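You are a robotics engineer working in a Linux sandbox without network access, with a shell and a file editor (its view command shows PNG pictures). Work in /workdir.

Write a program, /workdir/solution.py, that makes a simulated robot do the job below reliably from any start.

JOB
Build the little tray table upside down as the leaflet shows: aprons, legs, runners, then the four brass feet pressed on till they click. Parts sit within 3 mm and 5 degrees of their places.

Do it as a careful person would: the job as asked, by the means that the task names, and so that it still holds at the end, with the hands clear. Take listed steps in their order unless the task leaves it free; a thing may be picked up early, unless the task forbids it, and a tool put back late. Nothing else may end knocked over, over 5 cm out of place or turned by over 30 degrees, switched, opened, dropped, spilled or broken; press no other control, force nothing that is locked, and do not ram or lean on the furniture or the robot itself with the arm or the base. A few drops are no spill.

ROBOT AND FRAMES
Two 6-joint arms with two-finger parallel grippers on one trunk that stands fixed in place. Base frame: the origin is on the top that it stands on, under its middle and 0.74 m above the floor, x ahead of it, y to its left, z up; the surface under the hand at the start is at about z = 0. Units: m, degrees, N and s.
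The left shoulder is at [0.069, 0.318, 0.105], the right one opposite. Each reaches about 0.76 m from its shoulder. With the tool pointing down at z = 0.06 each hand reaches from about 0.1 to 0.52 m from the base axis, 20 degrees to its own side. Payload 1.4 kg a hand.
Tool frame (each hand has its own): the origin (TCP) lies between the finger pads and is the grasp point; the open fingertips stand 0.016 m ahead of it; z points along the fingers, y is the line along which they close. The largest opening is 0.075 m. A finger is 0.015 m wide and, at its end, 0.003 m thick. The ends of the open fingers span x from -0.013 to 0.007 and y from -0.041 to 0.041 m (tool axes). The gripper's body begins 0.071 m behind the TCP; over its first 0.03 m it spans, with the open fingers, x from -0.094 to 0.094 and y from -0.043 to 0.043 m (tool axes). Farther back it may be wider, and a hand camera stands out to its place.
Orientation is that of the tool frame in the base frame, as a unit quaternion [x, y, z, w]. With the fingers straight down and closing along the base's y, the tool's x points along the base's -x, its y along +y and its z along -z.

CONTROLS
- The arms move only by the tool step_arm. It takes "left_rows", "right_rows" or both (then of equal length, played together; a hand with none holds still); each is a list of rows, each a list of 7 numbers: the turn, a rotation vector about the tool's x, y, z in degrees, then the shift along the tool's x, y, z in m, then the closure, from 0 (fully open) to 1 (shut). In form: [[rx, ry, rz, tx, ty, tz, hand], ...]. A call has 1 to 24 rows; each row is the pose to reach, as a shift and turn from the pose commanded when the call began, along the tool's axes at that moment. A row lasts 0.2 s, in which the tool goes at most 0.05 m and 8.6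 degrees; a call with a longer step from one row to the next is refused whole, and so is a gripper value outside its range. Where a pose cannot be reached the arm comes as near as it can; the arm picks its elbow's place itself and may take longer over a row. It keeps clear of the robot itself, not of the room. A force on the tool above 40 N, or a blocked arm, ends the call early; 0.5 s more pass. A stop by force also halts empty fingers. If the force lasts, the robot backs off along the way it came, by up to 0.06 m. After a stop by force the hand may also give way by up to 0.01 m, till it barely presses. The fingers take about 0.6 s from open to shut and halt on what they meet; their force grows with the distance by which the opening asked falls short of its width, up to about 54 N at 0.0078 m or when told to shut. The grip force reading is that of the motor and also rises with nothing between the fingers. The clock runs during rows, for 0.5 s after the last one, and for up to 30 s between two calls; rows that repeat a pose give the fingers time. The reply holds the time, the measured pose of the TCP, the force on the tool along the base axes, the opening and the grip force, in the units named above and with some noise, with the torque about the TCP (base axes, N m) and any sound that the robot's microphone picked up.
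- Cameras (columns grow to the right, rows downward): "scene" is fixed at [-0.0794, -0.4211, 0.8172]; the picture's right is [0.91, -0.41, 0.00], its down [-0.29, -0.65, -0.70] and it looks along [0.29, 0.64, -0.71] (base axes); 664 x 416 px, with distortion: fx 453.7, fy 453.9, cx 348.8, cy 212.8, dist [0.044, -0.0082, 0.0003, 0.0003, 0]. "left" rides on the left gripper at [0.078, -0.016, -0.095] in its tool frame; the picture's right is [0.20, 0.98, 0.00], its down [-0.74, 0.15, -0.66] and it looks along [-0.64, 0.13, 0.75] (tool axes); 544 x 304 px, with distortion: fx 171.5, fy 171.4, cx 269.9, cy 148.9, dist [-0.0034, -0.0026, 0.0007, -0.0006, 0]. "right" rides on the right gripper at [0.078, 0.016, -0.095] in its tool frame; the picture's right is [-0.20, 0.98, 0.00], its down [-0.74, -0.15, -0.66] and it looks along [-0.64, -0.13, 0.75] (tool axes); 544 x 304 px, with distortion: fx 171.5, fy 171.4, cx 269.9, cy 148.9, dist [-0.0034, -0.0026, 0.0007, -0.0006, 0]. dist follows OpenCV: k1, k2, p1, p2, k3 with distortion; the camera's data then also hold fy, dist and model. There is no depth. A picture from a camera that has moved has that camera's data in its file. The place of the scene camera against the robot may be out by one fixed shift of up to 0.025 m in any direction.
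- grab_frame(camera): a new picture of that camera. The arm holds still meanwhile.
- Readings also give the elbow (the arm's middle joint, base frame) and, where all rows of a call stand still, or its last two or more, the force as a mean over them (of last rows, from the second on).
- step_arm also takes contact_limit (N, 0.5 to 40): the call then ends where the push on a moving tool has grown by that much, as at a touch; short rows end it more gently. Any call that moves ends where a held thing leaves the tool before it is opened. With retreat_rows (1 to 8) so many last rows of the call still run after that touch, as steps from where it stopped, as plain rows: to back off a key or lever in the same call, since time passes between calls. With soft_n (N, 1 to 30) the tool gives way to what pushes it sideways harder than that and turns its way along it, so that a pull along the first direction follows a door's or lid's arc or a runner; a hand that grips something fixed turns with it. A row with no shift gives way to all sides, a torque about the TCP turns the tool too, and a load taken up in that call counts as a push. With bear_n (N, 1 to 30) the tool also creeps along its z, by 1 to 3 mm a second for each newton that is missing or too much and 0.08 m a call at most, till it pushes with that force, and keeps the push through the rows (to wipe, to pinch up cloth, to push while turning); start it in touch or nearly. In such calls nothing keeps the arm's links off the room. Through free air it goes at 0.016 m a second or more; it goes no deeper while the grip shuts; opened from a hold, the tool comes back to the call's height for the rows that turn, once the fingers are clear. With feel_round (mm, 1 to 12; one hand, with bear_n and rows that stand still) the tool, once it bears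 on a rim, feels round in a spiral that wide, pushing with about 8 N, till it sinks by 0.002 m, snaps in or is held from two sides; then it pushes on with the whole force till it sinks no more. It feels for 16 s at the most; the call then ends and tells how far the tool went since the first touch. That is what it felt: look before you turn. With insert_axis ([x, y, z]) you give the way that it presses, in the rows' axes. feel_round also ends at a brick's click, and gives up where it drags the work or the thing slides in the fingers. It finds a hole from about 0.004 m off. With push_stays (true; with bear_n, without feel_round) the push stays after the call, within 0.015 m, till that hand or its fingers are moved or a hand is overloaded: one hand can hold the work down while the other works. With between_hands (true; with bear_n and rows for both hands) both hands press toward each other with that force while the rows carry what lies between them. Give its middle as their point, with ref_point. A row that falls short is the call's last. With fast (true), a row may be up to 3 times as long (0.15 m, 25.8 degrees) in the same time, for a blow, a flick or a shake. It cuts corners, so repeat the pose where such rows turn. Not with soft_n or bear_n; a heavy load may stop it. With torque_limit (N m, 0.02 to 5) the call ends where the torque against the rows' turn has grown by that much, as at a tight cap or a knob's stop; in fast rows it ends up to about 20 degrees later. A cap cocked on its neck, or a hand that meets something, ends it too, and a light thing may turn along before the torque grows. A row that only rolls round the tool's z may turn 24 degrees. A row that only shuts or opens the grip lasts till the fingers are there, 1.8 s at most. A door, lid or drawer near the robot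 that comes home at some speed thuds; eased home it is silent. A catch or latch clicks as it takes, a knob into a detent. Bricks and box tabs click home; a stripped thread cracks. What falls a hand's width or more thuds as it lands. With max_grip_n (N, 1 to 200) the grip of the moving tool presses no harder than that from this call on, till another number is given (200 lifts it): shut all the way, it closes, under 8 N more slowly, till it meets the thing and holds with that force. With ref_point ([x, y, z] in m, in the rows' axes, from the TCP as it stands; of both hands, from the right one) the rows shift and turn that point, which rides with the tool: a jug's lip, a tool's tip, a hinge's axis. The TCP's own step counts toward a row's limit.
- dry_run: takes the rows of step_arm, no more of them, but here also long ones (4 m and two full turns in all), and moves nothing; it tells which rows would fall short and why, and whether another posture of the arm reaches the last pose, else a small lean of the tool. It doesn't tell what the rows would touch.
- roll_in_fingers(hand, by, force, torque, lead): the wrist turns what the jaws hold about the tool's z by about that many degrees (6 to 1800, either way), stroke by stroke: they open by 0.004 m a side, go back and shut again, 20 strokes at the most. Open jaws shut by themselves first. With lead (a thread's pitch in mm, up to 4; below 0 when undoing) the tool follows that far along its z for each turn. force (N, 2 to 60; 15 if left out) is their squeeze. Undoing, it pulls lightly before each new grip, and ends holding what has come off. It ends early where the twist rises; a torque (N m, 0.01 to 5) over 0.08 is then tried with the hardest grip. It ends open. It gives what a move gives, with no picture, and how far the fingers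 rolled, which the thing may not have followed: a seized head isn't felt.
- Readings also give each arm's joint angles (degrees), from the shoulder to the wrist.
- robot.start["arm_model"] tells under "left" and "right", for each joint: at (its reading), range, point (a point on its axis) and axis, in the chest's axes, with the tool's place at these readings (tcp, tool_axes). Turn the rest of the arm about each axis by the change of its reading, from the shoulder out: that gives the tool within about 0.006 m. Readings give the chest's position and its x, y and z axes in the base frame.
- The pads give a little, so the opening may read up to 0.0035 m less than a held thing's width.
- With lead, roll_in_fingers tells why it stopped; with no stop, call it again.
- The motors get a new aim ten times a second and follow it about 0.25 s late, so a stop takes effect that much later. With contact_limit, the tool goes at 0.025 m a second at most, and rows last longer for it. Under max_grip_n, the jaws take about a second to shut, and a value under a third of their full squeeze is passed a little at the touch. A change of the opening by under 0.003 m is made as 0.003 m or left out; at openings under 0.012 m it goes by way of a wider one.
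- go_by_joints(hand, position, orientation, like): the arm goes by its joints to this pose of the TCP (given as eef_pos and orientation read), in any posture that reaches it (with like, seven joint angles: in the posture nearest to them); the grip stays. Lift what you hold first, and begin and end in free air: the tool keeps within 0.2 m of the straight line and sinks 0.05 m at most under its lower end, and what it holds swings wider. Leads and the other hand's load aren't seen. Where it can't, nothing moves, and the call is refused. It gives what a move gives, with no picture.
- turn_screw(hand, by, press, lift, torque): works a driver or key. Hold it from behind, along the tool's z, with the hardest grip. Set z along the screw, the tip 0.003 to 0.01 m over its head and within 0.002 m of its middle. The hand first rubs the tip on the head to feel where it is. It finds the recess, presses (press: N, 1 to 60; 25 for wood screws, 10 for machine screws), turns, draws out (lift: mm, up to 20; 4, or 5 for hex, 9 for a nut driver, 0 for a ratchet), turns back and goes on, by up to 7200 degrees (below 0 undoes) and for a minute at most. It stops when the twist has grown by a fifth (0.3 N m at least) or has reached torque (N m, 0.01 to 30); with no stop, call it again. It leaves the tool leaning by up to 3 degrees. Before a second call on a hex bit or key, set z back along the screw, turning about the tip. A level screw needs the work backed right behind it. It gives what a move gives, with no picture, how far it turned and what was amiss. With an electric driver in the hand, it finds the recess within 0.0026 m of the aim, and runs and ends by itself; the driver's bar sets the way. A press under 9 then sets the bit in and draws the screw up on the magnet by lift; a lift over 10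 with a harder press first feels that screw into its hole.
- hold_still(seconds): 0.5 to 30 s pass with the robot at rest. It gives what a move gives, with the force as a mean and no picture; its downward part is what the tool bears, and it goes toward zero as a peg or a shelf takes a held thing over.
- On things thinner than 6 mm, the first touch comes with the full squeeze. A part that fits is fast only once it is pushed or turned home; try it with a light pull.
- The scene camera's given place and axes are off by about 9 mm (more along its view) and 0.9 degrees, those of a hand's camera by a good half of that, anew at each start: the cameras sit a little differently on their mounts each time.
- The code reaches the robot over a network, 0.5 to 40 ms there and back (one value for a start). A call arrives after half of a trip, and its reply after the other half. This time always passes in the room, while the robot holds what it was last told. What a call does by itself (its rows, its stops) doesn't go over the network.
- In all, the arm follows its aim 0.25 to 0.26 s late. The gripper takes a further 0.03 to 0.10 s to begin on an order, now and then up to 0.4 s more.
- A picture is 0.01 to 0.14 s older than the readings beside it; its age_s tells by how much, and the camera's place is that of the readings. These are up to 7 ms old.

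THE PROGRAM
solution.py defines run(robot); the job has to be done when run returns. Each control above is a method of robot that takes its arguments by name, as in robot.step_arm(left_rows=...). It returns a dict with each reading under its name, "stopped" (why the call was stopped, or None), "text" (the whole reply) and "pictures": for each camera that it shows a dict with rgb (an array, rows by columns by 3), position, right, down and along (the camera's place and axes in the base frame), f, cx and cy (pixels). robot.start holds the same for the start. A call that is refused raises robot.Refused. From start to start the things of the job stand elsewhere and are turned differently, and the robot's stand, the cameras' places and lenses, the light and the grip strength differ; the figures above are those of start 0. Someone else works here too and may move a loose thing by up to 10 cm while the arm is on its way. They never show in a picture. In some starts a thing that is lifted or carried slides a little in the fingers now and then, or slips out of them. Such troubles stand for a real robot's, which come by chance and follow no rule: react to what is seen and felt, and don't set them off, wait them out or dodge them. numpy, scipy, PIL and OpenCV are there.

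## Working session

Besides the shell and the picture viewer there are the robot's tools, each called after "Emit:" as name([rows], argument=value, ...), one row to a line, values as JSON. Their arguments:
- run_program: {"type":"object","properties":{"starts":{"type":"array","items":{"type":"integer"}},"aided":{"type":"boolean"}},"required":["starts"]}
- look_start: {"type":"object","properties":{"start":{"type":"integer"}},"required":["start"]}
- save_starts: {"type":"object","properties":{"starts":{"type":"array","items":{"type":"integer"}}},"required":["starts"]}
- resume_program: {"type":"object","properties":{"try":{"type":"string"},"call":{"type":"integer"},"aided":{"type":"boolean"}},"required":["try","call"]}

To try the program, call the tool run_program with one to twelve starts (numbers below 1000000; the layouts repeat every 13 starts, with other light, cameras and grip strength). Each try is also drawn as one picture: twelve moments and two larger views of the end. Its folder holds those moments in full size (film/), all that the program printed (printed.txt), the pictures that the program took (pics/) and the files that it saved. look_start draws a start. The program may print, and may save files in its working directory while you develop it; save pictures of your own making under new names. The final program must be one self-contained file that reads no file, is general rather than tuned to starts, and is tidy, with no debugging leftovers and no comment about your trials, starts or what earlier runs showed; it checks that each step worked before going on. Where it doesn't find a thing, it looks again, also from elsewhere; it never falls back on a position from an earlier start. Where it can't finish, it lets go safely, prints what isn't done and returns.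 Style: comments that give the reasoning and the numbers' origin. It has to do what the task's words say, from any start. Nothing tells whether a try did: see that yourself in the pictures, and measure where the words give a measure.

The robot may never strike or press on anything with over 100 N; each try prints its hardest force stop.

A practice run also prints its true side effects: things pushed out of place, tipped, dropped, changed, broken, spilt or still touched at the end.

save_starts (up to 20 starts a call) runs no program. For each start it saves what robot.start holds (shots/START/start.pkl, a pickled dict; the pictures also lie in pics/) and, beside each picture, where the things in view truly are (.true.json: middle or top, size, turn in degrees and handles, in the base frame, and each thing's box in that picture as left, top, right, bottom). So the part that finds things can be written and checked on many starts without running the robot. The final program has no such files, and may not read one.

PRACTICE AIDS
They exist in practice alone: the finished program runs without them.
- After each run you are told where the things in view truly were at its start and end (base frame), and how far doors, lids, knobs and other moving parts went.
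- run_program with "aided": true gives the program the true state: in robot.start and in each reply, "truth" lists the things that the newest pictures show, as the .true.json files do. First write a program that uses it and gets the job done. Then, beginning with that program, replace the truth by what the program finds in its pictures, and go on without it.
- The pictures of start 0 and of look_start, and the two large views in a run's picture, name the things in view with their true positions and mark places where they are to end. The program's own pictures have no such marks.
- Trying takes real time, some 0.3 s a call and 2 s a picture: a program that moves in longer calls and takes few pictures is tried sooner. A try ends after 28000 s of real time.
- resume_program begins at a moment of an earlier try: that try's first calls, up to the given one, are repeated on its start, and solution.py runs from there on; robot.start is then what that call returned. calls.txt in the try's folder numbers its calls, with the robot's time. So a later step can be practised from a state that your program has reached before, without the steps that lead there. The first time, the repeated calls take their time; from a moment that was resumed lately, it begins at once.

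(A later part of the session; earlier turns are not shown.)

```bash
cd /workdir; ls -la solution.py dev/final029.py dev/final032.py; cmp solution.py dev/final032.py && echo "solution == 032"; diff dev/final029.py dev/final032.py; wc -l solution.py
```

```text
-rw-r--r-- 1 agent agent 125504 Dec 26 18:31 dev/final029.py
-rw-r--r-- 1 agent agent 125778 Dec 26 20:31 dev/final032.py
-rw-r--r-- 1 agent agent 125778 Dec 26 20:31 solution.py
solution == 032
1775c1775,1777
<         Their sum, as reckoned here, is over 1.5 where a part is and under 0.9 where it was.
---
>         Colour over 35 % of the part, or half of its edges, count as 1; the sum is over 1.5 where a
>         part is and under 0.9 where it was.  Colour without edges means that the part is near, so the
>         edges are then sought four times as far.
1779c1781,1783
<         if area > 60 and tint / area / SEARCHES[part.shape].least_share + 2 * fit.good * fit.quality < 1:
---
>         if not fit.good and tint > SEARCHES[part.shape].least_share * area:
>             fit = self.scene.observe(view, part, part.own(4 ** 2 * move), quality=0.5)
>         if area > 60 and tint / area / 0.35 + 2 * fit.good * fit.quality < 1:
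1781d1784
<         return fit
2427 solution.py
```

```bash
cd /workdir; cp dev/final029.py solution.py && cmp solution.py dev/final029.py && echo "solution == 029"; python3 -B -c "import solution; print('import ok', callable(solution.run))"; echo "--- imports"; grep -nE "^(import|from) " solution.py; echo "--- file access / truth / leftovers"; grep -nE "open\(|pickle|np\.load|np\.save|imread|imwrite|\.save\(|truth|TODO|DEBUG|debug|time\.sleep" solution.py; echo "--- mentions of trials"; grep -niE "\btrial|\bstart [0-9]|\brun [0-9]|earlier run|practice" solution.py; echo "--- copies of the tried file"; for d in $(ls -d runs/* tries/* 2>/dev/null | tail -8); do echo $d; done; find . -name "solution*.py" -not -path "./solution.py" 2>/dev/null | tail -8 | while read f; do cmp -s "$f" solution.py && echo "same: $f" || echo "differs: $f"; done
```

```text
solution == 029
import ok True
--- imports
10:import contextlib
11:import copy
12:import functools
13:import itertools
14:import os
18:import cv2
19:import numpy as np
20:from scipy.spatial.transform import Rotation
--- file access / truth / leftovers
--- mentions of trials
1286:class Trial:
1304:def clearness(trial):
1305:    return trial.quality
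1431:        trials = [Trial(self, shape, pose, cov) for _, pose, cov in sorted(starts, key=lambda start: -start[0])[:8]]
1433:        scores = {trial: score for trial in trials if (score := trial.score(self)) > (3 if trial.quality > 0.6 else 7)}
1436:    def right_way_up(self, trial):
1438:        other = trial.pose @ trial.shape.turned_over
1439:        if (trial.shape is RUNNER and other[Z, Z] > 0
1440:                or trial.shape is FOOT and self.hollowness(other) > self.hollowness(trial.pose)):
1441:            trial.pose = other
1442:        return trial
1461:        trial = Trial(self, shape, pose)
1463:            trial = max(trial, *(Trial(self, shape, pose @ turn(Z, yaw * DEG)) for yaw in (30, 60)), key=clearness)
1464:            trial = max(trial, Trial(self, shape, trial.pose @ turn(Z, np.pi / 2)), key=clearness)
1465:        return trial
1480:        trials = [Trial(self, hint.shape, hint.pose, KNOWN_TURN, hinted=True)
1487:                    trials += self.fallen_trial(shape, spot)
1490:                    trials += [self.best_trial(shape, pose) for pose in self.likely(shape, 2 * wanted[shape] + 1)]
1492:                scores = {trial: trial.score(self) for trial in trials
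1493:                          if wanted[trial.shape] and trial.quality > least_quality}
1864:            leg.local = shift(z=-1)         # out of the way of the trials
1865:            trials = [Trial(survey, LEG, pose, spread((0.5, 2, 1), 1)) for pose in poses]
1866:        best = max(trials, key=clearness)
1867:        if best.quality > max(trials[0].quality + 0.15, 0.3):
--- copies of the tried file
runs/031_start121
runs/031_start122
runs/033_start123
runs/033_start125
runs/033_start126
runs/033_start129
runs/033_start132
runs/033_start134
differs: ./runs/025_start73/solution.py
differs: ./runs/005_start10/solution.py
differs: ./runs/008_start14/solution.py
differs: ./runs/026_start70/solution.py
differs: ./runs/015_start38/solution.py
differs: ./runs/011_start22/solution.py
differs: ./runs/027_start102/solution.py
same: ./runs/030_start115/solution.py
```

```bash
cd /workdir; grep -n "os\." solution.py | head; for d in runs/030_* runs/031_*; do cmp -s $d/solution.py solution.py && echo "same $d: $(tail -1 $d/printed.txt | cut -c1-110)" || echo "DIFF $d"; done; for d in runs/033_*; do echo "$d: $(tail -1 $d/printed.txt | cut -c1-140)"; done
```

```text
16:os.environ.setdefault("OPENBLAS_NUM_THREADS", "1")      # the matrices are too small to gain from threads
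same runs/030_start112: The table is built.
same runs/030_start113: The table is built.
same runs/030_start114: The table is built.
same runs/030_start115: The table is built.
same runs/030_start120: The table is built.
same runs/030_start124: The table is built.
same runs/031_start116: The table is built.
same runs/031_start117: The table is built.
same runs/031_start118: The table is built.
same runs/031_start119: The table is built.
same runs/031_start121: The table is built.
same runs/031_start122: The table is built.
runs/033_start123: The table is built.
runs/033_start125: The table is built.
runs/033_start126: The table is built.
runs/033_start129: The table is built.
runs/033_start132: The table is built.
runs/033_start134: Not fitted: 1 x short apron, 4 x leg, 2 x runner, 4 x foot
```

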